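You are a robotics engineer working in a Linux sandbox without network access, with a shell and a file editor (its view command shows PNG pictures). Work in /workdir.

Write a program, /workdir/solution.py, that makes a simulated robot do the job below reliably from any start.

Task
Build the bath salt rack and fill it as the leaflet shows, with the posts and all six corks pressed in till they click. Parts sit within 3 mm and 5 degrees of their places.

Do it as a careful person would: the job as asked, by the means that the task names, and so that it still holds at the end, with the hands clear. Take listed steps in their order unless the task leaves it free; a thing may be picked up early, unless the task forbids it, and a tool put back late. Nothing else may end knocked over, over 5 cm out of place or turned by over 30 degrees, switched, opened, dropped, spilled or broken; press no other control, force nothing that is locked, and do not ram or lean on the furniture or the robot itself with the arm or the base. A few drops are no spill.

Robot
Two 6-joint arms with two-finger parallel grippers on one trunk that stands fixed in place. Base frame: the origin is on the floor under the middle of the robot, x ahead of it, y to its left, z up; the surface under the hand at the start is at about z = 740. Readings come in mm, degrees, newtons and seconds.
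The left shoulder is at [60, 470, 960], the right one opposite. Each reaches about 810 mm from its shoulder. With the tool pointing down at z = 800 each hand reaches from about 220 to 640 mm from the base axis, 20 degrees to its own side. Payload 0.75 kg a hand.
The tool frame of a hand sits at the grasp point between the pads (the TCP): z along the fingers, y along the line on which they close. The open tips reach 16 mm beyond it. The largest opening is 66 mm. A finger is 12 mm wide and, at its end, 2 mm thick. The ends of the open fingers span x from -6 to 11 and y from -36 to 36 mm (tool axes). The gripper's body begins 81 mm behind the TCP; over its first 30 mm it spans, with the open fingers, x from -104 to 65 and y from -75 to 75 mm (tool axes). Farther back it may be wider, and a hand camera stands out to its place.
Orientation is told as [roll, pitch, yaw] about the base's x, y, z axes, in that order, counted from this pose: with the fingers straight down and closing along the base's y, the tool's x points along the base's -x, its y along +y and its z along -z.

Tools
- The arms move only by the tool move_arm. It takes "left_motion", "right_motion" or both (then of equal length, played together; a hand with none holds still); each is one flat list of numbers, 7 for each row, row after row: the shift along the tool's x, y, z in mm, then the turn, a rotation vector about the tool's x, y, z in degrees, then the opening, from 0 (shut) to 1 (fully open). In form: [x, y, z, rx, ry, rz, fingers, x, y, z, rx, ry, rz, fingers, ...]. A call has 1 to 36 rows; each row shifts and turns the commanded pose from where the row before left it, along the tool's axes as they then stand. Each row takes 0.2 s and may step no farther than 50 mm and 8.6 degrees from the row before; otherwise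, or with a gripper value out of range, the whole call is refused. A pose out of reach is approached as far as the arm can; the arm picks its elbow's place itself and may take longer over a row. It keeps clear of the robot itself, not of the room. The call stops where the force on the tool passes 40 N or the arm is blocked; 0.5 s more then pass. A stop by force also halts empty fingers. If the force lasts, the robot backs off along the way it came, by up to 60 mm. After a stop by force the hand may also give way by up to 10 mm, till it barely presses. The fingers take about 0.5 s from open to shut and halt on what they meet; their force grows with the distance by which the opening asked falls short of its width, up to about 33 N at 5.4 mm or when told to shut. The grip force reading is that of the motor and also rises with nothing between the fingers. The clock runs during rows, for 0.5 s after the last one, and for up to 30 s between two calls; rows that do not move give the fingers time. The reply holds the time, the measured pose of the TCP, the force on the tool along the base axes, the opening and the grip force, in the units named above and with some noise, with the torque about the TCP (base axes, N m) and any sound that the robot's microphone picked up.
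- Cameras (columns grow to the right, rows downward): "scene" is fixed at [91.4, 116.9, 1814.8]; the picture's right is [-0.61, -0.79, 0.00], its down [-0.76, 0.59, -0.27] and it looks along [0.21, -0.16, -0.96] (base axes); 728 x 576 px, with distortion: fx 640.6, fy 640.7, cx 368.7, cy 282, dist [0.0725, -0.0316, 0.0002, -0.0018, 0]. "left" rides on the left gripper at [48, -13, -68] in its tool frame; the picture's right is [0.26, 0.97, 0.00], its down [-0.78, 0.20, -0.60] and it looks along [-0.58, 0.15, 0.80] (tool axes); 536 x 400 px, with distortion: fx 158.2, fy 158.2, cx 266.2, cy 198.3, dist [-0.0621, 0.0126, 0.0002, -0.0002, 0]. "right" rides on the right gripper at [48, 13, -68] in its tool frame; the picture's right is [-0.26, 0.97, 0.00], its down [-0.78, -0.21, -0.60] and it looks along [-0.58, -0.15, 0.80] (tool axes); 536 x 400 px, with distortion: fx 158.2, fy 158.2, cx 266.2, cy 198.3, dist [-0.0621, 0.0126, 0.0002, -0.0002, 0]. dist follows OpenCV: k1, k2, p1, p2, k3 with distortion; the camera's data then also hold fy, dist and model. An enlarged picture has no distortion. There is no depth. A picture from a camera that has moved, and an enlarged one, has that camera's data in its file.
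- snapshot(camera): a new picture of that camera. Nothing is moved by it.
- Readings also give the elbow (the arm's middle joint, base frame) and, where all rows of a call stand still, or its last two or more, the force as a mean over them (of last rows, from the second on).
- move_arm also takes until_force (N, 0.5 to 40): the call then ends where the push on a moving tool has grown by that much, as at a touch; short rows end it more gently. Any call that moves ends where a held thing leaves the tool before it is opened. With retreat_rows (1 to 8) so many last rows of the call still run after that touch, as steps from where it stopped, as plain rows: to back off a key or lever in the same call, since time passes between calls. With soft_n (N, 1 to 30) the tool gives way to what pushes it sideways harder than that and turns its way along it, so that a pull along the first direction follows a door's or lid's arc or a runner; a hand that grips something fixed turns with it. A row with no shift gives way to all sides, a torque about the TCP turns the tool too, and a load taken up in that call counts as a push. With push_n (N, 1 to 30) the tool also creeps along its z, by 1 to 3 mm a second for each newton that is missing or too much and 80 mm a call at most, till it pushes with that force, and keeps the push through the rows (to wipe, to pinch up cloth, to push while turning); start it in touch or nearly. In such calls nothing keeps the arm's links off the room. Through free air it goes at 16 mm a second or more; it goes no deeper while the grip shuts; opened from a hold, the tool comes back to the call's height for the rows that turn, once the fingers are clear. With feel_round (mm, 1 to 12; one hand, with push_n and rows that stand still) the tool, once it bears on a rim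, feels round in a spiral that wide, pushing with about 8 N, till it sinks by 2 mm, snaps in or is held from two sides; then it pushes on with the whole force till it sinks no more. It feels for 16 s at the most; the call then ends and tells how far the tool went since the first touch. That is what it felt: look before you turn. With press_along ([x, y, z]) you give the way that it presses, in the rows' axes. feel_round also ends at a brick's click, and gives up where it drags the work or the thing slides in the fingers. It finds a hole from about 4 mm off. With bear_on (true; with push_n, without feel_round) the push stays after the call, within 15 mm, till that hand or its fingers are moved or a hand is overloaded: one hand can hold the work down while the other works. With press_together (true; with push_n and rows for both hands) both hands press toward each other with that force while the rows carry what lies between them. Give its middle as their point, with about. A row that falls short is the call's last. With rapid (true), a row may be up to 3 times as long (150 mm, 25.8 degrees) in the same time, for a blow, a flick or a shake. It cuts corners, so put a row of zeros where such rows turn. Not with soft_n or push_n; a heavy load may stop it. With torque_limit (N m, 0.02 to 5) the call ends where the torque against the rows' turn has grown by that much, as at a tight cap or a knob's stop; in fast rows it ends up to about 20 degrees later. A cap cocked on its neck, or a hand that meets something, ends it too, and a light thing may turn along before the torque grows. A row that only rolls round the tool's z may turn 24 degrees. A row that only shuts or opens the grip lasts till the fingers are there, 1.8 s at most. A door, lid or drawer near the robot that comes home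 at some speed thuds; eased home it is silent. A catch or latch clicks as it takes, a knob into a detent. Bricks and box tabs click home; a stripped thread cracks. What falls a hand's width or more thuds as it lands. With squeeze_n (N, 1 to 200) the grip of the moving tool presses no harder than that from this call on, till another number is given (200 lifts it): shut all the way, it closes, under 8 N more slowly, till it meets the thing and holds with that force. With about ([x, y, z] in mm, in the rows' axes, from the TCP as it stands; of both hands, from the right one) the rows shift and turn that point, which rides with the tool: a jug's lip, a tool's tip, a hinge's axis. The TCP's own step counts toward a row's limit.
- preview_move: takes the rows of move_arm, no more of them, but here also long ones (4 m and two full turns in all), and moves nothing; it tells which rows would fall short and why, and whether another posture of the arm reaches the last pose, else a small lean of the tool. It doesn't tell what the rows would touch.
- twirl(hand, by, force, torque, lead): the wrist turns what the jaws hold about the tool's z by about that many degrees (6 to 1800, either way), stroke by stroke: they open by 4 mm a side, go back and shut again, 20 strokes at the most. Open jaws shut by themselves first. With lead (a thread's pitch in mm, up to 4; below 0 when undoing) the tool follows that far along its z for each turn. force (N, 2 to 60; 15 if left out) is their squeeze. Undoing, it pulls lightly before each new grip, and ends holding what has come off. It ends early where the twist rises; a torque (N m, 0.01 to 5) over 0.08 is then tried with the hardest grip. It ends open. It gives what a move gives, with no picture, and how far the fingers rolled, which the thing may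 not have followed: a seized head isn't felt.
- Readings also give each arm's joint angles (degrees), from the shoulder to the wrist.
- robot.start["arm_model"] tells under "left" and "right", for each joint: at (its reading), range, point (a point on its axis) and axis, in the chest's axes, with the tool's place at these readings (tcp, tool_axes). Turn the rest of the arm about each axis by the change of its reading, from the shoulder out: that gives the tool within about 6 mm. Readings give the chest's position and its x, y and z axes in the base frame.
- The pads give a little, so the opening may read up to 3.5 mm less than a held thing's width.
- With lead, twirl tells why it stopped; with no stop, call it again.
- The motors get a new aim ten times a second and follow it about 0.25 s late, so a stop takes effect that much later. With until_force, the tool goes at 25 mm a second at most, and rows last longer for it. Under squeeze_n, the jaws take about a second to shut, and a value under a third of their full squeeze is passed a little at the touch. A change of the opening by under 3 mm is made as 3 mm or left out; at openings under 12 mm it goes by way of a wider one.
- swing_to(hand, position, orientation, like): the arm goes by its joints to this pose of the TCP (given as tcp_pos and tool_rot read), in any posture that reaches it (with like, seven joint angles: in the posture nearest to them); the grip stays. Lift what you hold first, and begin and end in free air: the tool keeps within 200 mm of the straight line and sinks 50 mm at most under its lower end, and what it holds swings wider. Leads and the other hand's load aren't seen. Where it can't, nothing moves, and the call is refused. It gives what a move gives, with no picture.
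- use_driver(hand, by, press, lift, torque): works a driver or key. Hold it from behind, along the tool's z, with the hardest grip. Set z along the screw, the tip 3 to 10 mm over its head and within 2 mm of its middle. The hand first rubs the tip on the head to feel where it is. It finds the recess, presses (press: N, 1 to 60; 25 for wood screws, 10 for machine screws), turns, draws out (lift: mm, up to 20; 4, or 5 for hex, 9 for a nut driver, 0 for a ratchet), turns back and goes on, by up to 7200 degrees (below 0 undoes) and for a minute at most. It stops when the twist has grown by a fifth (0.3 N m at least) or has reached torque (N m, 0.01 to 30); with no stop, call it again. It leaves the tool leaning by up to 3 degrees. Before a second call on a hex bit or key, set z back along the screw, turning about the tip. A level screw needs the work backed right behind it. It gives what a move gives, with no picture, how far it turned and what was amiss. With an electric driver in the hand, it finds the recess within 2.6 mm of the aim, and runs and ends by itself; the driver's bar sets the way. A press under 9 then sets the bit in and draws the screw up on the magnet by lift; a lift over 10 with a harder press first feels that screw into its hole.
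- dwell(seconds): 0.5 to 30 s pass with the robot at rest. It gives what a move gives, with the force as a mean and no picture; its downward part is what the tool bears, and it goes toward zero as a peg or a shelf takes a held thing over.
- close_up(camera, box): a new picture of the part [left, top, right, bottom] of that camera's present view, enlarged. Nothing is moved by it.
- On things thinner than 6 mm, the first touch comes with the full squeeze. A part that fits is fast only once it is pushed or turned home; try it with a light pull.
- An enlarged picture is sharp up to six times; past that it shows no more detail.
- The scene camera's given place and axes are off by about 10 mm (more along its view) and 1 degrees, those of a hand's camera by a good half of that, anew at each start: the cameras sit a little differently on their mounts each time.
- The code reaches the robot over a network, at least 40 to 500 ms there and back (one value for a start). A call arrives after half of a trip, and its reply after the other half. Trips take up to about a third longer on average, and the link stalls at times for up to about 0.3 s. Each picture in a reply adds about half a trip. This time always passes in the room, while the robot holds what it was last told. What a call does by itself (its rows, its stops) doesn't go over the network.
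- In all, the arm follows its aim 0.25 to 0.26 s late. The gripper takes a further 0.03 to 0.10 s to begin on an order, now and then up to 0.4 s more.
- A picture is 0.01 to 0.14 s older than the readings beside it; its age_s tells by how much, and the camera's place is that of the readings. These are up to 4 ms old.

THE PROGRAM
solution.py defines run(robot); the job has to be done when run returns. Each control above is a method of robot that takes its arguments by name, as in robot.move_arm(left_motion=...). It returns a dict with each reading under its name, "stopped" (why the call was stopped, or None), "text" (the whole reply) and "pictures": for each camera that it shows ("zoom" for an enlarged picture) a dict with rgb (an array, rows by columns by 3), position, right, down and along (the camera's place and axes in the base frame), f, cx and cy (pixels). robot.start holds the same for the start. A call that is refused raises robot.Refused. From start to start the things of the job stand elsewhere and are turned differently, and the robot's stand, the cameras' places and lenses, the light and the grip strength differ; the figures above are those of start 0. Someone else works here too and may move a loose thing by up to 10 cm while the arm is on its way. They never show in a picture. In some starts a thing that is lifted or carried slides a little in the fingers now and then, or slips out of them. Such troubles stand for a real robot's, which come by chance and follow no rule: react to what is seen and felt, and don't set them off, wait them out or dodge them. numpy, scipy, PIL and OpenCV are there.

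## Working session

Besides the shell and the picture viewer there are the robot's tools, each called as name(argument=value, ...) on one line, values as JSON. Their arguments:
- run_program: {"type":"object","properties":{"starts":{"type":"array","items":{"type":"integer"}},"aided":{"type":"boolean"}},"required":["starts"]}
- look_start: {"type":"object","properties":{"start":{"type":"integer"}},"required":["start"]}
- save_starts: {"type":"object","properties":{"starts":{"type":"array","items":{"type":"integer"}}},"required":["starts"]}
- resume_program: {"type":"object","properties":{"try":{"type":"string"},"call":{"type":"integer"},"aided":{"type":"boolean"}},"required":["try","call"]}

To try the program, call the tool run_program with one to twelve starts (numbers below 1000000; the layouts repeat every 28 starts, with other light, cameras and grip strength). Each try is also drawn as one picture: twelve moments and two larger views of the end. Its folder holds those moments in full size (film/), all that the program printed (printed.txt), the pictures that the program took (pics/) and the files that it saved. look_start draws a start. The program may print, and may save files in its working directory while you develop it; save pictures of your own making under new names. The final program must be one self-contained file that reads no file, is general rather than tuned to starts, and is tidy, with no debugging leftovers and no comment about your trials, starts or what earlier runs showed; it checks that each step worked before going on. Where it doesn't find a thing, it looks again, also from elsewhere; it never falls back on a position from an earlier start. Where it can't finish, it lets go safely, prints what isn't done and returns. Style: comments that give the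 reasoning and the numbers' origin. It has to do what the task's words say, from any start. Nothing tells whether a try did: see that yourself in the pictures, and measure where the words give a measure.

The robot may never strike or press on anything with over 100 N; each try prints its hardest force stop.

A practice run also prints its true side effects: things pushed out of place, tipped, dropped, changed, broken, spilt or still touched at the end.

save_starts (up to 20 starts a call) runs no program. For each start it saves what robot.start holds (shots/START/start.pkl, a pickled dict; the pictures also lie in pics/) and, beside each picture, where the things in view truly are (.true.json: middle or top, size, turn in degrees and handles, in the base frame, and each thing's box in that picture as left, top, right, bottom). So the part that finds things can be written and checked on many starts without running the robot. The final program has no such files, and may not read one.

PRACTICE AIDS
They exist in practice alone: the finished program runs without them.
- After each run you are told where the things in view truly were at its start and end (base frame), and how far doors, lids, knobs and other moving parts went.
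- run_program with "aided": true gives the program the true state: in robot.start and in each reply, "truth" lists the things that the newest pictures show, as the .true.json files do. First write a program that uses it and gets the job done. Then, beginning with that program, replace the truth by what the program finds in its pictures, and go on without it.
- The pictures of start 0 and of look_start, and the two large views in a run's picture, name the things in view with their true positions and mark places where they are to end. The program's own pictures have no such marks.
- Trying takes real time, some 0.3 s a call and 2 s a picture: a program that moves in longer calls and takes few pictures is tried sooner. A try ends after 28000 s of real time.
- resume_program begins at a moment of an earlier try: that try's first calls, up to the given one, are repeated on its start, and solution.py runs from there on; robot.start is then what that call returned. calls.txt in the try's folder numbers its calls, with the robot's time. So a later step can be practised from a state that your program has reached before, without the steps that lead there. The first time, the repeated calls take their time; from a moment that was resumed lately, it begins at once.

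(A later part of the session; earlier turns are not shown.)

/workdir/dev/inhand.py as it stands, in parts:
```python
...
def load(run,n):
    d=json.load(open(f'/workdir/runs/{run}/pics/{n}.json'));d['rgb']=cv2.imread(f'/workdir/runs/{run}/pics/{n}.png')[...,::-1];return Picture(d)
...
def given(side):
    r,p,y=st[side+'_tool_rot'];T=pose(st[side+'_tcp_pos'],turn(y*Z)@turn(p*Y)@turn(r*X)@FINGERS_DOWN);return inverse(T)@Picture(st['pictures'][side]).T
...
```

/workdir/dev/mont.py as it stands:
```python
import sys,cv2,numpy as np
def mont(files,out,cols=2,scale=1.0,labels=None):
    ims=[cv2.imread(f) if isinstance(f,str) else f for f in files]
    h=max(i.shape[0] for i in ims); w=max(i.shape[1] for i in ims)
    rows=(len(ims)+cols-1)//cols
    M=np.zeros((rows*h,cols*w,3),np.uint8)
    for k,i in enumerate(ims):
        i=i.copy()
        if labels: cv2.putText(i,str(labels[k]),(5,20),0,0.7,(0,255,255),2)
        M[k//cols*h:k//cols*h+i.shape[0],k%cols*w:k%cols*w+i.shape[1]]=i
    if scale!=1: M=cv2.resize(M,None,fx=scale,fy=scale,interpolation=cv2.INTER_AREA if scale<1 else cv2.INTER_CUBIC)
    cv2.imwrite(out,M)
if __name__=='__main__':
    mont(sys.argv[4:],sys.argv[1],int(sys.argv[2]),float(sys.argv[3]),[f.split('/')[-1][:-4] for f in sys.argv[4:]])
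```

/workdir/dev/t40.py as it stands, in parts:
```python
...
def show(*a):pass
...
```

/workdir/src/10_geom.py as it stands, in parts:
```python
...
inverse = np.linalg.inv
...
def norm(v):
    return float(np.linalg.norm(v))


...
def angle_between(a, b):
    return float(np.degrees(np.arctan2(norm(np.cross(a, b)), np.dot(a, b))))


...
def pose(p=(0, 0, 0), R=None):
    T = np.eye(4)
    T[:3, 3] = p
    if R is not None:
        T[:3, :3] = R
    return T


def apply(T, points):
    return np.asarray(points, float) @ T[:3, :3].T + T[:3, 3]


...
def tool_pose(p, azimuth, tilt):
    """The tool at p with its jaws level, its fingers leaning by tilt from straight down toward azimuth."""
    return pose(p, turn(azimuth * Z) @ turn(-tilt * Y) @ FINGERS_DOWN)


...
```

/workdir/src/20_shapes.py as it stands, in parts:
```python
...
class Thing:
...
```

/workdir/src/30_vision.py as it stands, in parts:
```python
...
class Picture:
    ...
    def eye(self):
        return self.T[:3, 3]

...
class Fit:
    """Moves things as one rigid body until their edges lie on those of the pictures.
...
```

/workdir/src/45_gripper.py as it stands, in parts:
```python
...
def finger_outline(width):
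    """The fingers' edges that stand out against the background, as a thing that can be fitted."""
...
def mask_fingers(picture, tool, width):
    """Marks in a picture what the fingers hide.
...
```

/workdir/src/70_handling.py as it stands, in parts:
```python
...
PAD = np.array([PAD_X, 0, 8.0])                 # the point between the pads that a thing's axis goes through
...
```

View /tmp/m.png

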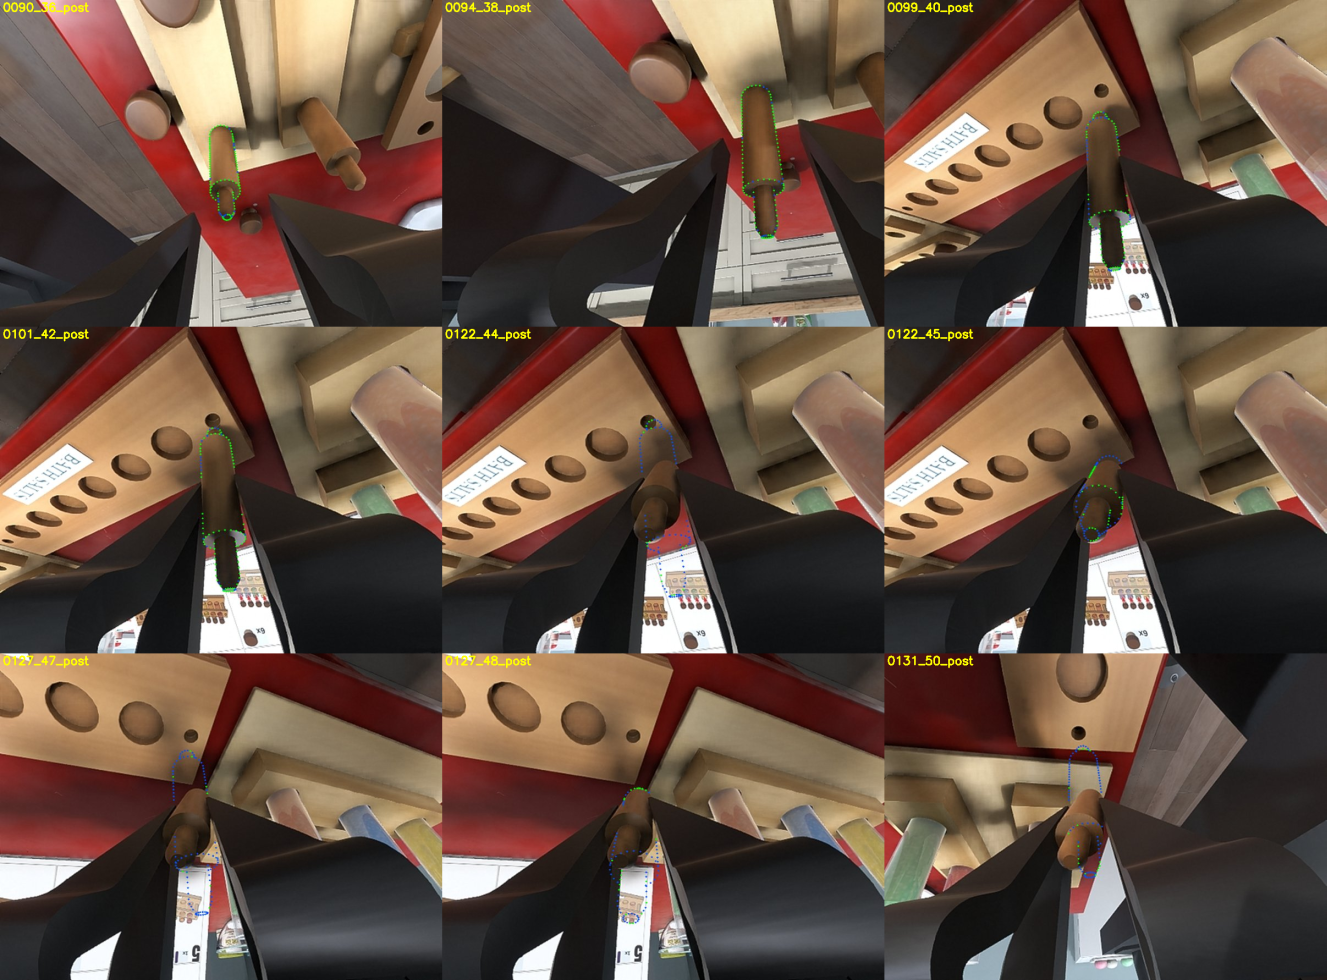

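```bash
cd /workdir && cat dev/inhand.py | head -50; sed -n 1,75p src/50_hand.py; ls runs/043_start198/pics | grep png | head -14 | tr '\n' ' '; cat runs/043_start198/pics/212_zoom.json; grep -n "calibrate_camera" -B12 -A10 src/65_survey.py
```

```text
"""offline: match of a held post vs slide, in the tool frame"""
import json,sys,pickle
exec(open('/workdir/solution.py').read().replace("LOG=open('log.txt','w')",'LOG=sys.stdout'))
np.set_printoptions(precision=2,suppress=True,linewidth=200)
def load(run,n):
    d=json.load(open(f'/workdir/runs/{run}/pics/{n}.json'));d['rgb']=cv2.imread(f'/workdir/runs/{run}/pics/{n}.png')[...,::-1];return Picture(d)
st=pickle.load(open('/workdir/shots/0/start.pkl','rb'))
def given(side):
    r,p,y=st[side+'_tool_rot'];T=pose(st[side+'_tcp_pos'],turn(y*Z)@turn(p*Y)@turn(r*X)@FINGERS_DOWN);return inverse(T)@Picture(st['pictures'][side]).T
def mount(run,names,side='right'):
    G=given(side);ps=[load(run,n) for n in names]
    for p in ps: p.T=G
    sp=np.kron(np.eye(2),G[:3,:3])*[5,5,10,.35,.35,.35]
    f=max((Fit(ps,[finger_outline(66)],[],G[:3,3],sp) for _ in range(16)),key=lambda f:f.match)
    print('mount',f.match,f.spread@f.state);return inverse(f.move)@G
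if __name__=='__main__':
    run='040_start176';M=mount(run,['006_right','007_zoom'])
    for names in (['151_zoom'],['154_zoom'],['175_zoom'],['188_zoom'],['192_zoom'],['196_zoom']):
        ps=[load(run,n) for n in names]
        for p in ps: p.T=M;mask_fingers(p,np.eye(4),14.4)
        print(names);out=[]
        for h in np.arange(12,56,3.5):
            best=None
            for lean in (0,10,20):
                t=Thing('post',inverse(tool_pose(h*Z,0,lean)@pose(-PAD)))
                axes=np.kron(np.eye(2),np.c_[np.cross(Y,t.axis),Y,t.axis])
                f=Fit(ps,[t],[],PAD,axes*[1,.4,1.5,.8,4,.5])
                r=(f.match,f.count,apply(inverse(t.T),PAD)[2],angle_between(t.axis,-Z))
                best=max(best or r,r)
            out.append('%.0f>%.1f/%.0f m%.2f n%d'%(h,best[2],best[3],best[0],best[1]))
        print('  ',' | '.join(out))
class Trouble(Exception):
    """A step did not work out; whoever catches this looks again and tries anew."""


class Lost(Trouble):
    def __init__(self, thing):
        super().__init__(f'the {thing.name} is not where it was')
        self.thing = thing


class Stuck(Trouble):
    """The load has to be put down and taken anew."""


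# A fit that breaks down numerically raises a ValueError, and is got over like any other failed step.
MISHAPS = (Trouble, ValueError)


class Hand:
    """One arm with its gripper and camera.  Poses are true ones: the readings, put right by the errors."""
    STIFFNESS = np.radians([43, 265, 227, 10.4, 37, 10.4]) * 1000   # N mm a degree: this arm type's servo gains
    PACE = np.array([6, 6, 7, 14, 10, 14])                          # most degrees a row, in free air
    MOST_STRETCH = 597.0                                            # shoulder to wrist; straight at 606

    def __init__(self, robot, side):
        self.robot, self.side = robot, side
        self.sign = 1 if side == 'left' else -1
        self.link = Linkage(robot.start['arm_model'][side], np.array(robot.start['chest position']))
        self.errors = np.zeros(18)              # of the joints' zeros, of the shoulder's pose, and what is left
        self.trim = np.zeros(6)                 # how far each joint has lately had to be aimed off
        self.held, self.grip = None, None       # a thing, and its pose in the tool frame
        self.span = 0.0                         # its width there
        self.origin, self.target = None, None   # the seats that it came from and that it is going to
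        self.heard = ''
        self._read(robot.start)
        self.command, self.opening = self.reading.copy(), FULL_OPENING
        self.lens = Picture(robot.start['pictures'][side])
        self.mount = self.given_mount = inverse(self.reading) @ self.lens.T
        self.mount_match = 0.6                  # a fit of the camera's place has to beat this
        self.body = np.concatenate([lattice(part, 16) for part in BODY_PARTS]
                                   + [lattice(CAMERA_BOX, 13) + self.mount[1, 3] * Y])

    # ---- where the hand is

    def _read(self, reply):
        roll, pitch, yaw = reply[self.side + '_tool_rot']
        self.width = reply[self.side + '_gripper_width']
        R = turn(yaw * Z) @ turn(pitch * Y) @ turn(roll * X) @ FINGERS_DOWN
        self.update(pose(reply[self.side + '_tcp_pos'], R))

    def update(self, reading=None):
        self.reading = self.reading if reading is None else reading
        self.base = nudged(pose(self.link.shoulder), self.errors[6:12]) @ pose(-self.link.shoulder)
        self.q = self.link.angles(self.reading)
        self.T = self.pose_at(self.q)
        if self.held:
            self.held.T = self.T @ self.grip

    def pose_at(self, q):
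        return nudged(self.base @ self.link.forward(q + self.errors[:6]), self.errors[12:])

    def _as_built(self, T):
        return inverse(self.base) @ nudged(T, -self.errors[12:])

    def angles(self, T):
        return self.link.angles(self._as_built(T)) - self.errors[:6]

    def sensitivity(self):
        """How the tool shifts and turns with each of the errors."""
        J, base = self.link.jacobian(self.q), np.eye(6)
        base[:3, 3:] = np.radians(np.cross(np.eye(3), self.T[:3, 3] - self.link.shoulder)).T
        return np.c_[np.r_[np.radians(J[:3]), J[3:]], base, np.eye(6)]

    def spare_reach(self, T):
        return self.MOST_STRETCH - self.link.stretch(self._as_built(T))
000_left.png 000_right.png 000_scene.png 004_left.png 005_zoom.png 008_left.png 009_zoom.png 011_left.png 012_zoom.png 013_right.png 014_zoom.png 019_left.png 021_zoom.png 024_zoom.png {"position": [254.0, -16.8, 986.8], "right": [0.8936, 0.4488, 0.0], "down": [0.266, -0.5295, 0.8055], "along": [0.3616, -0.7198, -0.5925], "f": 247.7, "cx": 246.9, "cy": 292.3, "age_s": 0.084}61-                self.world.travel(hand, T)
62-                return True
63-        return False
64-
65-    # ---- the big things
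66-
67-    def prepare(self):
68-        """Raises both hands clear of the table, and measures their cameras' places."""
69-        for hand in self.world.hands:
70-            hand.run(hand.swing(hand.T, tool_pose((300, hand.sign * 300, 1120), 0, 15)))
71-        for hand in self.world.hands:
72-            for tilt in (0, 25, 10):
73:                if hand.calibrate_camera():
74-                    break
75-                hand.run(hand.swing(hand.T, tool_pose((300, hand.sign * (300 + 4 * tilt), 1100), 0, tilt)))
76-
77-    def find_big(self, kind):
78-        """Searches for a board or the foot from one lookout after another, and measures it from close by."""
79-        world, base = self.world, self.world.the(kind)
80-        if base is None:
81-            base = Thing(kind, pose(-1000 * Z))
82-            world.things += [base] + stock_of(base)
83-        for x, y in self.LOOKOUTS[kind]:
```

```bash
cd /workdir && cat src/80_job.py; sed -n 330,420p src/70_handling.py
```

```text
# ----------------------------------------------------------------------------------------------
# The job, step by step as on the leaflet.
# ----------------------------------------------------------------------------------------------
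# Heights above the foot's underside at which the parts' lower ends rest.
POST_SEAT, RAIL_SEAT, TUBE_SEAT = 8.8, 75.0, 12.3
FOOT_OUTLINE = lattice([(-FOOT_SIZE[0] / 2, FOOT_SIZE[0] / 2), (-FOOT_SIZE[1] / 2, FOOT_SIZE[1] / 2), (5, 5)], 8)


class Job:
    def __init__(self, robot):
        self.world = World(robot)
        self.scout, self.worker = Scout(self.world), Worker(self.world)
        self.seats = {}                         # by the name of what belongs there
        self.foot_is_set = False

    # ---- when something goes wrong

    def persist(self, step, *arguments):
        """Runs a step until it works, eight times at the most, sorting out what went wrong in between."""
        trouble = None
        for _ in range(8):
            try:
                if trouble:
                    self.recover(trouble)
                return step(*arguments)
            except MISHAPS as error:
                trouble = error
                self.worker.note_failure()
                trace('TROUBLE', error)
                checkpoint(self, 'trouble')
        raise trouble

    def recover(self, trouble):
        world, lost = self.world, [trouble.thing] if isinstance(trouble, Lost) else []
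        for hand in world.hands:
            if hand.held:
                hand.open_to(0)
                if abs(hand.width - hand.span) > 6:
                    lost += self.note_drop(hand)
            if world.clearance(hand, hand.T, hand.width) < 15 and not hand.held:
                hand.open_to(min(hand.width + 6, FULL_OPENING))
                hand.rise(50)
            if hand.held and isinstance(trouble, Stuck):
                self.put_away(hand)
        for thing in lost:
            self.find_again(thing)

    def note_drop(self, hand):
        """What slips out right over its seat is looked for there first, else where it came from.  Returns it if so."""
        thing, seat, hand.held = hand.held, hand.target, None
        trace('DROPPED', thing.name)
        if seat in self.seats.values() and norm((thing.T - seat.T)[:2, 3]) < 8:
            thing.T, thing.on, seat.part = seat.T, seat.base, thing
            return []
        thing.T, thing.on = hand.origin.T, hand.origin.base
        return [thing]

    def find_again(self, thing):
        if thing.kind in ON_TABLE:
            self.foot_is_set &= thing.kind != 'foot'
            self.scout.find_big(thing.kind)
            return
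        for seat in self.seats.values():
            if seat.part is thing:
                seat.part, seat.clicked = None, False
        if thing.kind == 'cork':
            thing.on = self.world.the('cork board')
            self.scout.find_corks()
        else:
            self.scout.find_big(thing.on.kind)

    def put_away(self, hand):
        """Puts a load back where it came from."""
        thing = hand.held
        self.worker.put(hand, hand.origin)
        thing.sure = thing.kind != 'cork'

    # ---- corks that lie badly

    def make_sure_of(self, cork):
        if not cork.sure and not self.scout.examine(cork):
            raise Lost(cork)

    def lay_aside(self, cork):
        """Moves a cork to a free spot: upright if one grip can do that, else lying so that the next one can."""
        hand, board = self.world.right, self.world.the('cork board')
        spot = self.scout.free_spot()
        out = heading(apply(board.T, spot) - hand.link.shoulder) - heading(board.T[:, 0])
        seats = [Seat(board, pose(spot))]
        for swing in (0, 45, -45, 90, -90):     # of the plug's way from straight out
            R = turn((out + swing) * Z) @ turn(-90 * Y)
            seats.append(Seat(board, pose(spot + CORK_R * Z - 17.5 * R[:, 2], R), cost=3 + abs(swing) / 90))
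        if cork.axis[2] < 0.95 and norm((cork.middle - apply(board.T, spot))[:2]) > 90:
            # Where there is no room to turn it, it is carried as it lies.
            R = board.T[:3, :3].T @ cork.T[:3, :3]
            lowest = np.min(cork.shape.fixed[:, 0] @ R[2])
            seats.append(Seat(board, pose(spot - 17.5 * R[:, 2] * (1, 1, 0) - lowest * Z, R), cost=6))
        _, width, T, seat = self.worker.plan(hand, cork, seats, any_way=True)
        if seat is None:
            return False
        self.worker.take(hand, cork, width, T, LIFT['cork'])
        hand.origin = seat
        self.put_away(hand)
        cork.sure = seat is seats[0]
        return True

    # ---- step 1: the foot

    def strain(self, T):
        """With the foot at T, the longest way that an arm has to reach: the right one to posts, the left to tubes.

        Posts are held lower, which costs 15 mm.  Past 700 mm the arm nears its end, and each mm counts thrice.
        """
        way = max(norm((apply(T, (0, y, 0)) - hand.link.shoulder)[:2]) + more
                  for hand, ys, more in ((self.world.right, POST_Y, 15), (self.world.left, TUBE_Y, 0)) for y in ys)
        return way + 2 * max(0, way - 700)

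    def way_gaps(self, goal, things):
        """For each thing, its least gap to the foot at each of nine points on its straight way to the goal."""
        start = self.world.the('foot').T
        way = [apply(nudged(start, share * difference(goal, start)), FOOT_OUTLINE) for share in np.linspace(0, 1, 9)]
        return np.array([[thing.shape.distance(apply(inverse(thing.T), points + up * Z)).min() for points in way]
                         for thing in things for up in [8 * (thing.kind == 'cork')]]).reshape(-1, 9)

    def place_for_foot(self):
        """Where both arms reach all of the rack best: square to the table's edge and a little way in from it.

        It stays where it is unless that saves 20 mm of reach, which is ample up to 650 mm.
        """
        world, foot = self.world, self.world.the('foot')
        boards = [world.the('cork board'), world.the('tube board')]
        edge = boards[0].T @ world.edge
        middle = np.mean(apply(inverse(edge), [board.middle for board in boards])[:, 1])
        yaw = heading(foot.T[:, 0]) - heading(edge[:, 0])

        def cost(goal):
            gaps = self.way_gaps(goal, boards)
            scrapes = np.maximum(0, np.minimum(gaps[:, 0] - 1, 6) - gaps.min(axis=1)).sum()
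            skew = abs(wrap(heading(goal[:, 0]) - heading(edge[:, 0]), 180))
            gap, rim = gaps[:, -1].min(), world.on_table(apply(goal, FOOT_OUTLINE)).min()
            return (max(650, self.strain(goal)) + 0.6 * skew + 3 * max(0, 16 - gap) + 6 * max(0, 10 - gap)
                    + max(0, 15 - rim) + 15 * scrapes)

        goals = [edge @ pose((FOOT_SIZE[0] / 2 + x, middle + y, 0), turn((yaw - wrap(yaw, 180)) * Z))
                 for x in (8, 15, 35, 55) for y in sorted(range(-40, 41, 4), key=abs)]
        goal = min(goals, key=cost)
        return goal if cost(goal) < cost(foot.T) - 20 else foot.T

    def set_foot(self):
        """Clears the corks out of the rack's way and draws the foot to where it is best built on."""
        world, foot, passed_over = self.world, self.world.the('foot'), []
        for _ in range(10):
            goal, corks = self.place_for_foot(), [cork for cork in self.scout.loose_corks() if cork not in passed_over]
            gaps = self.way_gaps(goal, corks)
            # Next to the finished rack there would be no room to lean the hand over a lying cork.
            crowding = [cork for cork, gap in zip(corks, gaps)
                        if gap.min() < 8 or gap[-1] < (18 if cork.axis[2] > 0.95 else 90)]
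            trace('FOOT', foot.T[:2, 3], heading(foot.T[:, 0]), goal[:2, 3], self.strain(foot.T), self.strain(goal), gaps.min(axis=1), gaps[:, -1], len(crowding))
            if not crowding and goal is foot.T:
                break
            if world.right.held:
                self.put_away(world.right)
            elif not crowding:
                self.worker.slide(goal, self.scout.make_way)
                if passed_over:
                    passed_over = []
                    self.scout.find_corks()
            elif not crowding[0].sure:
                self.make_sure_of(crowding[0])
            elif not self.lay_aside(crowding[0]):
                passed_over.append(crowding[0])
        self.foot_is_set = True

    # ---- steps 2 to 6

    def plan_rack(self):
        foot = self.world.the('foot')
        for y, name in zip(POST_Y, ('left post', 'right post')):
            self.seats[name] = Seat(foot, pose((0, y, POST_SEAT)), [POST_LOW])
        self.seats['rail'] = Seat(foot, pose((0, 0, RAIL_SEAT)), [POST_LENGTH - POST_HIGH])
        for y, colour in zip(TUBE_Y, HUES):
            tube = next(thing for thing in self.world.things if thing.name == colour + ' tube')
            mouths = [RAIL_SEAT + RAIL_SIZE[2] - TUBE_SEAT, FOOT_SIZE[2] - TUBE_SEAT]
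            self.seats[tube.name] = Seat(foot, pose((0, y, TUBE_SEAT)), mouths)
            self.seats['cork of the ' + tube.name] = Seat(foot, None, [PLUG_LENGTH], tube)

    def fetch(self, hand, name):
        """Takes the part for a seat; of several alike, the easiest."""
        world, seat = self.world, self.seats[name]
        if seat.tube:
            return self.fetch_cork(hand, seat)
        parts = [thing for thing in world.things
                 if thing.name in (name, name.split()[-1]) and thing.on is not seat.base]
        for part in sorted(parts, key=lambda thing: thing.T[0, 3]):
            _, width, T, found = self.worker.plan(hand, part, [seat])
            if found:
                self.scout.make_way(hand)
                return self.worker.take(hand, part, width, T, LIFT[part.kind])
        raise Trouble(f'there is no way to take the {name}')

    def fetch_cork(self, hand, seat):
        """Lying corks go first, since the far tubes need the hand to lean as much as they do."""
        if not self.scout.loose_corks():
            self.scout.find_corks()
        for turned in range(3):
            corks = sorted(self.scout.loose_corks(), key=lambda cork: (cork.axis[2] > 0.9, -cork.T[1, 3]))
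            for cork in corks:
                self.make_sure_of(cork)
                cost, width, T, _ = self.worker.plan(hand, cork, [seat])
                if cost < 7 + 2 * turned:
                    self.scout.make_way(hand)
                    return self.worker.take(hand, cork, width, T, LIFT['cork'])
            if not any(self.lay_aside(cork) for cork in corks):
                break
        raise Trouble('there is no cork to be had')

    def install(self, hand, name):
        """Brings one part into its seat from whatever state it is in, and sees that it is home."""
        seat = self.seats[name]
        clicks = bool(seat.tube) or name.endswith('post')
        if not self.foot_is_set and self.seats['rail'].part is None:
            self.set_foot()
        if seat.part is None:
            if not hand.held:
                self.fetch(hand, name)
            self.scout.make_way(hand)
            self.worker.put(hand, seat, clicks)
        else:
            self.scout.face(hand, seat.part.middle, 200, -30 * hand.sign, 35)
        for presses in range(4):
            proud = 0 if seat.clicked else self.worker.stands_proud(hand, seat)
            # A cork may be just 1 mm short of its click, which a picture can't tell.  So without a click
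            # a part counts as home only after it has twice borne the hardest push.
            if seat.clicked or (proud < 0.8 and presses > 1 if clicks else proud < 2.5):
                seat.part.T, seat.done = seat.T, True
                return
            if seat.part.kind == 'tube' or proud > seat.mouths[0] - 2:
                self.take_back(hand, seat)
                break
            if presses < 3:
                self.worker.press_top(hand, seat)
        raise Trouble(f'the {name} is not home')

    def take_back(self, hand, seat):
        """Takes a part up again that stands beside or on its hole, where pressing would be of no use."""
        _, width, T, found = self.worker.plan(hand, seat.part, [seat])
        if found:
            self.worker.take(hand, seat.part, width, T, seat.hover - (seat.part.T - seat.T)[2, 3])
            seat.part = None

    def survey(self):
        """Measures the cameras' places and finds everything."""
        scout = self.scout
        self.persist(scout.prepare)
        self.persist(lambda: scout.name_tubes(scout.find_big('tube board')))
        self.persist(scout.find_big, 'cork board')
        self.persist(scout.find_big, 'foot')
        self.persist(scout.compare_arms)
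        self.persist(scout.find_edge)
        self.persist(scout.find_corks)
        self.plan_rack()
        checkpoint(self, 'surveyed')

    def install_all(self, names, hand):
        """One step of the leaflet.  The far end comes first, so that the hand never works across what is in."""
        for name in sorted(names, key=lambda name: hand.sign * self.seats[name].T[1, 3]):
            checkpoint(self, name)
            self.persist(self.install, hand, name)
            trace('DONE', name)

    def assemble(self):
        world, tubes = self.world, [colour + ' tube' for colour in HUES]
        self.persist(self.set_foot)
        self.install_all(['left post', 'right post'], world.right)
        self.install_all(['rail'], world.right)
        self.install_all(tubes[:3], world.left)
        self.install_all(tubes[3:], world.left)
        self.persist(self.scout.find_corks)     # taking the rail may have set one rolling
        self.install_all(['cork of the ' + tube for tube in tubes], world.right)

    def let_go(self, hand):
        """Frees a hand of its load, which goes back where it came from or else onto that board's bare plate."""
        for _ in range(2):
            try:
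                return self.put_away(hand) if hand.held else None
            except MISHAPS as trouble:
                print(f'While putting a part back: {trouble}.')
        if hand.held:
            board = self.world.the('tube board' if hand.held.kind == 'tube' else 'cork board')
            spot = {'tube': (0, 40, PLATE), 'rail': RAIL_ON_BOARD}.get(hand.held.kind, (27, -110, PLATE))
            self.worker.set_down(hand, Seat(board, pose(spot)))

    def finish(self):
        for hand in self.world.hands:
            try:
                self.let_go(hand)
                self.scout.park(hand)
            except MISHAPS as trouble:
                print(f'While clearing the hands: {trouble}.')
        missing = [name for name, seat in self.seats.items() if not seat.done]
        if self.seats and not missing:
            print('The rack is built and filled.')
        else:
            print(f"Not done: {', '.join(missing) or 'the whole rack'}.")


def run(robot):
    job = Job(robot)
    try:
        job.survey()
        job.assemble()
    except MISHAPS as trouble:
        print(f'Stopped: {trouble}.')
    job.finish()
        """Lowers the load onto a flat seat without looking, and lets go."""
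        poses = [seat.T @ R @ inverse(hand.grip) for R in spun(hand.held.kind, 5)]
        T = min(poses, key=lambda T: (hand.awkwardness(T), -hand.spare_reach(T)))
        self.world.travel(hand, shifted(T, 50 * Z))
        hand.glide(T, 25, free=False)
        hand.bear(T, hand.grip[:3, 3], 2)
        hand.held = None
        hand.open_to(hand.span + 8)
        hand.rise(60)

    # ---- making sure

    def stands_proud(self, hand, seat):
        """Measures a part in or on its seat from where the hand is, and returns by how much it is too high."""
        thing = seat.part
        thing.T, thing.on = seat.T, None
        try:
            pictures = self.world.look(hand, seat.base, around(thing, 30), wide=thing.kind == 'rail')
        finally:
            thing.T, thing.on = seat.T, seat.base
        # How it may be off: the doubt about its pose, and the heights and leans at which it could have stuck.
        spread, ups, leans = [0.6, 0.6, 2.5, 1.0, 1.0, 0.01], (4, 8, 11), [(0, 0)]
        if thing.kind == 'rail':
            spread, ups, leans = [0.4, 0.4, 2.5, 2.5, 1.0, 0.2], (4, 8, 11, 18), [(0, 0), (3, 0), (-3, 0)]
        elif thing.kind == 'cork':
            spread, leans = [0.8, 0.8, 2.5, 3.0, 3.0, 0.01], [(0, 0), (10, 0), (-10, 0), (0, 10), (0, -10)]
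        starts = [np.array([0, 0, up, *lean, 0]) for up in ups for lean in leans]
        if not self.world.refine(pictures, thing, spread, thing.at(0, 0, 0), starts=starts):
            if not seat.tube or mouth_is_open(pictures[-1], seat.tube):
                raise Lost(thing)
            thing.T = shifted(seat.T, PLUG_LENGTH / 2 * Z)
        ends = [(0, y * (thing.kind == 'rail'), 0) for y in POST_Y]
        proud = float(np.max(apply(thing.T, ends)[:, 2] - apply(seat.T, ends)[:, 2]))
        trace('PROUD', thing.name, proud, seat.clicked, thing.axis * 57.3)
        return proud

    def press_top(self, hand, seat):
        """Presses a part home with the fingertips: on a cork's top, a post's shoulder or the rail's high end."""
        thing, hand.heard = seat.part, ''
        spots = {'cork': [(0, 0, CORK_LENGTH)], 'post': [(0, 0, POST_HIGH)],
                 'rail': [(0, y, RAIL_SIZE[2]) for y in (108, -108)]}
        spot = max(apply(thing.T, spots[thing.kind]), key=lambda point: point[2])
        tip, width = np.array([TIP_X[1], 0, TIP_Z]), (2 * PEG_R + 12) * (thing.kind == 'post')
        poses = [tool_pose(spot, azimuth, tilt) @ pose(-tip)
                 for tilt in range(5, 65, 5) for azimuth in range(-90, 91, 15)]
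        T = self.easiest(hand, poses, width, 30, thing)[1]
        if T is None:
            raise Trouble(f'the {thing.name} is out of reach')
        hand.opening = width
        self.world.travel(hand, shifted(T, 30 * Z))
        hand.settle(shifted(T, 4 * Z), tip)
        hand.open_to(0)
        hand.glide(shifted(T, -Z), 15, free=False)
        self.press(hand, T, tip, 7 + (thing.T - seat.T)[2, 3] + 10 * (thing.kind == 'rail'))
        seat.clicked |= 'snap' in hand.heard
        self.world.unsettle(seat.base, 1.5, 0.6)
        if width:
            hand.open_to(width)
        hand.rise(45)
        hand.open_to(40)

    # ---- sliding the foot

    def slide(self, goal, make_way):
        """Pinches the wall between two recesses of the foot and draws it over the table to the goal."""
        world, foot, options = self.world, self.world.the('foot'), []
        for hand in world.hands:
            for y in np.convolve(TUBE_Y, (0.5, 0.5), 'valid'):
                for spin in (0, 180):
                    for lean in range(0, 45, 5):
                        # The tips' lower corners go 5.5 mm down into the recesses, which are 8 deep.
                        tips = (0, y, FOOT_SIZE[2] - 5.5 + 4.9 * np.sin(np.radians(lean)))
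                        grip = tool_pose(tips, spin, lean) @ pose((-PAD_X, 0, -TIP_Z))
                        cost = max(hand.awkwardness(shifted(T @ grip, up * Z))
                                   for T in (foot.T, goal) for up in (0, 40))
                        options.append((cost + abs(y) / 72 + abs(lean - 10) / 15, hand, grip))
        for cost, hand, grip in sorted(options, key=lambda option: option[0]):
            if cost == np.inf:
                raise Trouble('the foot is out of reach')
            if min(world.clearance(hand, foot.T @ grip, 28, [foot]),
                   world.clearance(hand, goal @ grip, 28, world.family(foot))) > 5:
                break
        make_way(hand)
        hand.opening, tips = 27, (PAD_X, 0, TIP_Z)
        world.travel(hand, shifted(foot.T @ grip, 45 * Z))
        for up in (12, 0):
            if not world.locate(hand, [hand.picture()], foot):
                raise Lost(foot)
            hand.settle(shifted(foot.T @ grip, up * Z), tips, 1.5)
        hand.open_to(0)
        trace('slide', hand.side, cost, hand.width)
```

```bash
cd /workdir && cat > dev/t50.py <<'EOF'
import sys;sys.path.insert(0,'/workdir/dev')
exec(open('/workdir/dev/inhand.py').read().split("if __name__")[0])
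def trace(*a): pass
run='043_start198';G=given('left')
Ms=[]
for names in (['004_left','005_zoom'],['008_left','009_zoom'],['011_left','012_zoom']):
    ps=[load(run,n) for n in names]
    for p in ps: p.T=G
    sp=np.kron(np.eye(2),G[:3,:3])*[5,5,10,.35,.35,.35]
    fs=sorted((Fit(ps,[finger_outline(66)],[],G[:3,3],sp) for _ in range(32)),key=lambda f:-f.match)
    print(names)
    seen=[]
    for f in fs:
        v=f.spread@f.state
        if not any(norm(v-s)<1.5 for s in seen):
            seen.append(v);print('   %.2f n%d'%(f.match,f.count),v,sum(norm(g.spread@g.state-v)<1.5 for g in fs))
            if len(seen)<3: Ms.append(inverse(f.move)@G)
        if len(seen)>4:break
pickle.dump(Ms,open('/tmp/Ms.pkl','wb'))
EOF
python3 dev/t50.py; python3 dev/mont.py /tmp/m.png 3 0.8 runs/043_start198/pics/{005_zoom,009_zoom,012_zoom,004_left,008_left,011_left}.png
```

```text
['004_left', '005_zoom']
   0.81 n158 [ 6.89  1.09 -1.98 -0.04  0.69 -0.66] 32
['008_left', '009_zoom']
   0.80 n165 [5.34 4.92 4.87 0.02 0.6  0.08] 22
   0.66 n161 [ 7.08  1.37 -1.4   0.16  0.37 -0.53] 10
['011_left', '012_zoom']
   0.86 n153 [ 6.92  1.06 -1.98 -0.08  0.68 -0.67] 32
```

View /tmp/m.png

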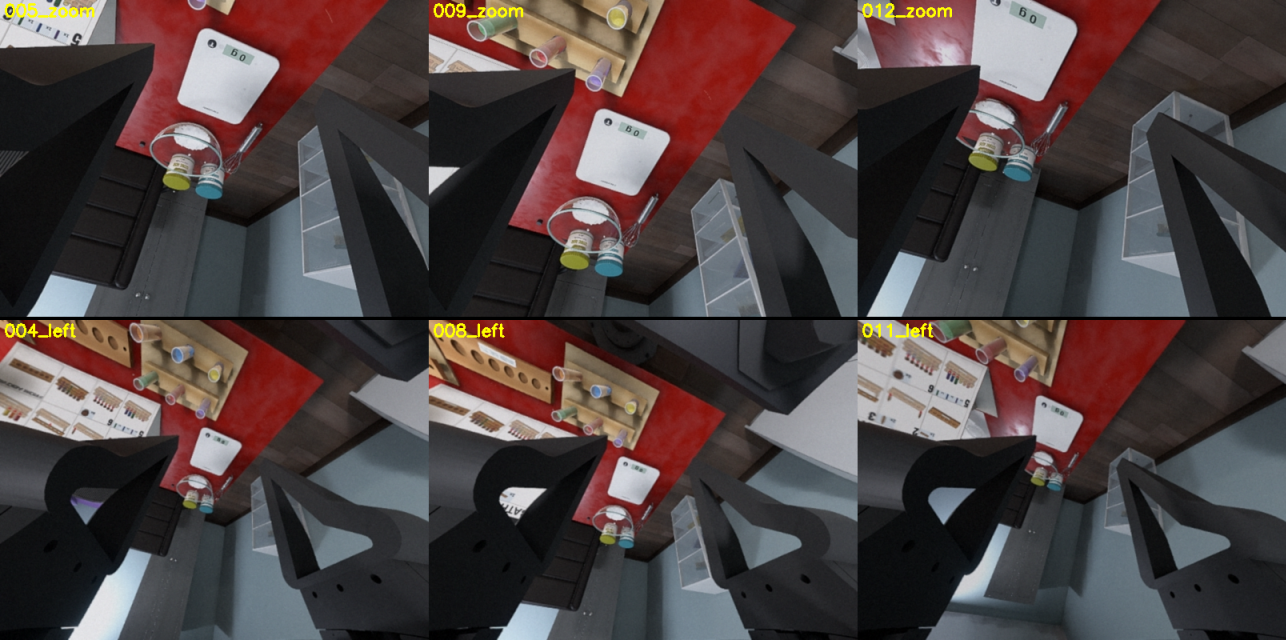

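```bash
cd /workdir && cat > dev/t51.py <<'EOF'
import sys;sys.path.insert(0,'/workdir/dev')
exec(open('/workdir/dev/inhand.py').read().split("if __name__")[0])
def trace(*a): pass
run='043_start198';M=pickle.load(open('/tmp/Ms.pkl','rb'))[-1]
os.chdir('/tmp');os.system('rm -rf /tmp/v')
for names in (['213_left','212_zoom'],['222_left','221_zoom'],['226_left','225_zoom'],['235_left','234_zoom'],['248_left','247_zoom'],['250_zoom']):
    ps=[load(run,n) for n in names]
    for p in ps: p.T=M;mask_fingers(p,np.eye(4),22.5)
    out=[];allb=None
    for h in np.arange(76,112,3.5):
        best=None
        for lean in (10,15,20,25,30):
            t=Thing('tube',inverse(tool_pose(h*Z,0,lean)@pose(-PAD)))
            axes=np.kron(np.eye(2),np.c_[np.cross(Y,t.axis),Y,t.axis])
            f=Fit(ps,[t],[],PAD,axes*[1,.4,1.5,.8,1,.5])
            r=(f.match,f.count,apply(inverse(t.T),PAD),angle_between(t.axis,-Z),t)
            if best is None or r[0]>best[0]: best=r
        out.append('%.0f>%.1f/%.0f m%.2f'%(h,best[2][2],best[3],best[0]))
        if allb is None or best[0]>allb[0]: allb=best
    print(names,' | '.join(out));print('    best',allb[:4]);show(ps[-1],[allb[4]],[],names[-1])
EOF
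python3 dev/t51.py; python3 dev/mont.py /tmp/m.png 3 0.6 /tmp/v/*.jpg; grep -n "TUBE_R\b" src/20_shapes.py | head; grep -n "def tube_shape" -A16 src/20_shapes.py
```

```text
['213_left', '212_zoom'] 76>78.7/20 m0.35 | 80>79.4/21 m0.34 | 83>79.8/21 m0.36 | 86>87.4/17 m0.38 | 90>87.8/15 m0.40 | 94>91.0/16 m0.27 | 97>98.8/16 m0.33 | 100>100.7/15 m0.37 | 104>103.5/16 m0.36 | 108>108.6/16 m0.29 | 111>110.6/16 m0.30
    best (0.3983983720451306, 239.29712006223315, array([ 3.11, -0.94, 87.8 ]), 15.2038761270137)
['222_left', '221_zoom'] 76>73.1/20 m0.32 | 80>83.1/10 m0.34 | 83>85.7/19 m0.37 | 86>85.9/15 m0.38 | 90>88.8/20 m0.39 | 94>92.5/17 m0.32 | 97>97.9/16 m0.40 | 100>101.2/16 m0.33 | 104>103.4/16 m0.35 | 108>109.0/15 m0.30 | 111>111.7/16 m0.31
    best (0.40197506444217945, 226.03045360193846, array([ 3.62, -1.01, 97.88]), 15.624888308790217)
['226_left', '225_zoom'] 76>74.3/24 m0.34 | 80>79.9/21 m0.34 | 83>80.7/21 m0.35 | 86>87.5/18 m0.40 | 90>86.8/17 m0.54 | 94>92.2/16 m0.42 | 97>98.7/15 m0.47 | 100>101.0/16 m0.34 | 104>104.0/20 m0.39 | 108>105.8/20 m0.40 | 111>111.2/19 m0.39
    best (0.542837864751513, 238.85469429419476, array([ 3.03, -1.28, 86.83]), 17.2007734929507)
['235_left', '234_zoom'] 76>77.6/21 m0.37 | 80>77.7/21 m0.37 | 83>83.0/20 m0.29 | 86>89.0/21 m0.40 | 90>89.6/21 m0.40 | 94>90.9/23 m0.39 | 97>96.6/20 m0.35 | 100>101.9/19 m0.40 | 104>104.1/20 m0.44 | 108>108.7/19 m0.33 | 111>111.2/15 m0.38
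    best (0.4375989701484771, 206.35415706569307, array([  0.03,  -0.36, 104.06]), 19.577433387455926)
['248_left', '247_zoom'] 76>78.0/21 m0.34 | 80>78.9/21 m0.32 | 83>85.1/19 m0.32 | 86>88.2/19 m0.44 | 90>86.4/17 m0.59 | 94>93.4/16 m0.42 | 97>96.2/17 m0.28 | 100>101.6/16 m0.33 | 104>104.5/19 m0.37 | 108>105.7/19 m0.33 | 111>110.8/19 m0.31
    best (0.5919108878386568, 239.0414260056395, array([ 3.31, -1.11, 86.36]), 17.430217516147497)
['250_zoom'] 76>72.3/24 m0.22 | 80>79.0/21 m0.24 | 83>85.7/15 m0.22 | 86>88.1/19 m0.37 | 90>89.0/19 m0.41 | 94>90.0/20 m0.35 | 97>96.0/19 m0.20 | 100>101.6/16 m0.29 | 104>104.5/16 m0.26 | 108>106.6/16 m0.22 | 111>110.6/15 m0.17
    best (0.4124089395697354, 120.83233524351124, array([-0.  , -0.76, 88.97]), 19.200971424796023)
15:TUBE_R, TUBE_LENGTH, SALT_LEVEL = 12.0, 110.0, 91.0
157:    'tube': Shape().drum(0, TUBE_LENGTH, TUBE_R, caps=(1,)).circle(0, 0, TUBE_LENGTH, TUBE_R - 2, 1, -1)
158:                   .circle(0, 0, 1.5, TUBE_R, -1),                        # its lower edge is rounded
```

View /tmp/m.png

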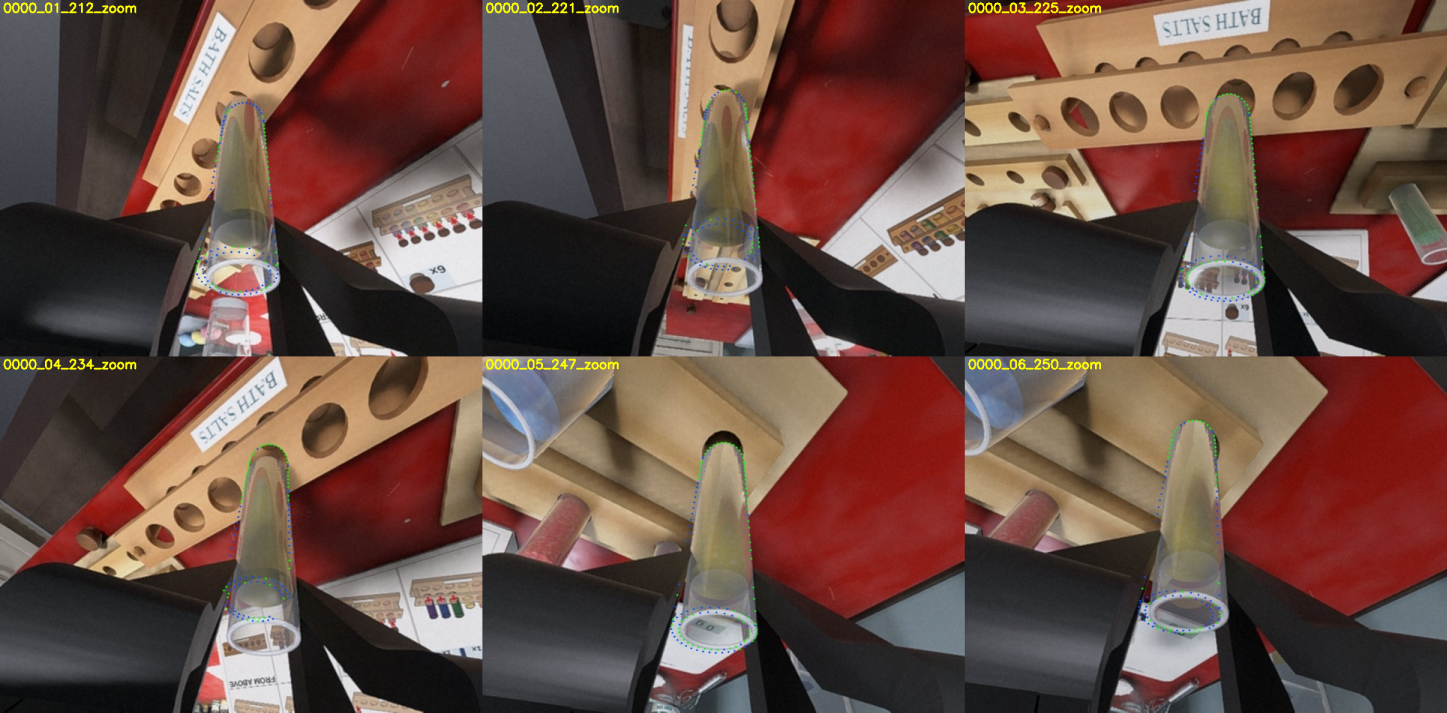

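```bash
cd /workdir && cat > dev/t52.py <<'EOF'
import sys;sys.path.insert(0,'/workdir/dev')
exec(open('/workdir/dev/inhand.py').read().split("if __name__")[0])
def trace(*a): pass
run='043_start198';Ms=pickle.load(open('/tmp/Ms.pkl','rb'))
os.chdir('/tmp');os.system('rm -rf /tmp/v')
for k,M in ((0,Ms[-1]),(1,Ms[1])):
  print('mount',M[:3,3])
  for names in (['213_left','212_zoom'],['226_left','225_zoom'],['248_left','247_zoom']):
    ps=[load(run,n) for n in names]
    for p in ps: p.T=M;mask_fingers(p,np.eye(4),22.5)
    allb=None
    for h in (80,85,90,95):
      for dx in (0,4,8):
        for lean in (15,20):
            t=Thing('tube',inverse(tool_pose(h*Z+dx*X,0,lean)@pose(-PAD)))
            axes=np.kron(np.eye(2),np.c_[np.cross(Y,t.axis),Y,t.axis])
            f=Fit(ps,[t],[],PAD,axes*[3,2,2.5,1.5,2,.5])
            r=(f.match,f.count,apply(inverse(t.T),PAD),angle_between(t.axis,-Z),t.axis*57.3,t)
            if allb is None or r[0]>allb[0]: allb=r
    print(names,'    best',allb[:5]);show(ps[-1],[allb[-1]],[],names[-1])
  ps=[load(run,n) for n in ('011_left','012_zoom')]
  for p in ps: p.T=M
  show(ps[-1],[finger_outline(66)],[],'fing')
EOF
python3 dev/t52.py; python3 dev/mont.py /tmp/m.png 4 0.55 /tmp/v/*.jpg
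```

```text
mount [ 40.41 -13.47 -65.27]
['213_left', '212_zoom']     best (0.6674023758019899, 218.08178818785666, array([ 0.11, -3.  , 88.92]), 19.024105851505272, array([-18.58,   1.86, -54.17]))
['226_left', '225_zoom']     best (0.7764920468184864, 214.27205730737688, array([-0.7 , -3.35, 89.69]), 19.278790372357083, array([-18.85,   1.56, -54.09]))
['248_left', '247_zoom']     best (0.8129047765121192, 220.19531386348214, array([-0.47, -3.19, 89.93]), 19.35943817789953, array([-18.98,   0.81, -54.06]))
mount [ 42.04 -17.25 -72.09]
['213_left', '212_zoom']     best (0.6797415969779054, 242.17444598497795, array([ 3.8 ,  0.2 , 83.51]), 19.211913587099822, array([-18.74,   2.09, -54.11]))
['226_left', '225_zoom']     best (0.7817019336044722, 242.30576364679794, array([ 3.21, -0.1 , 84.25]), 19.4578356342647, array([-19.01,   1.77, -54.03]))
['248_left', '247_zoom']     best (0.8240021344148738, 242.12685039581606, array([ 4.1 ,  0.26, 83.67]), 19.221747660884965, array([-18.84,   0.88, -54.11]))
```

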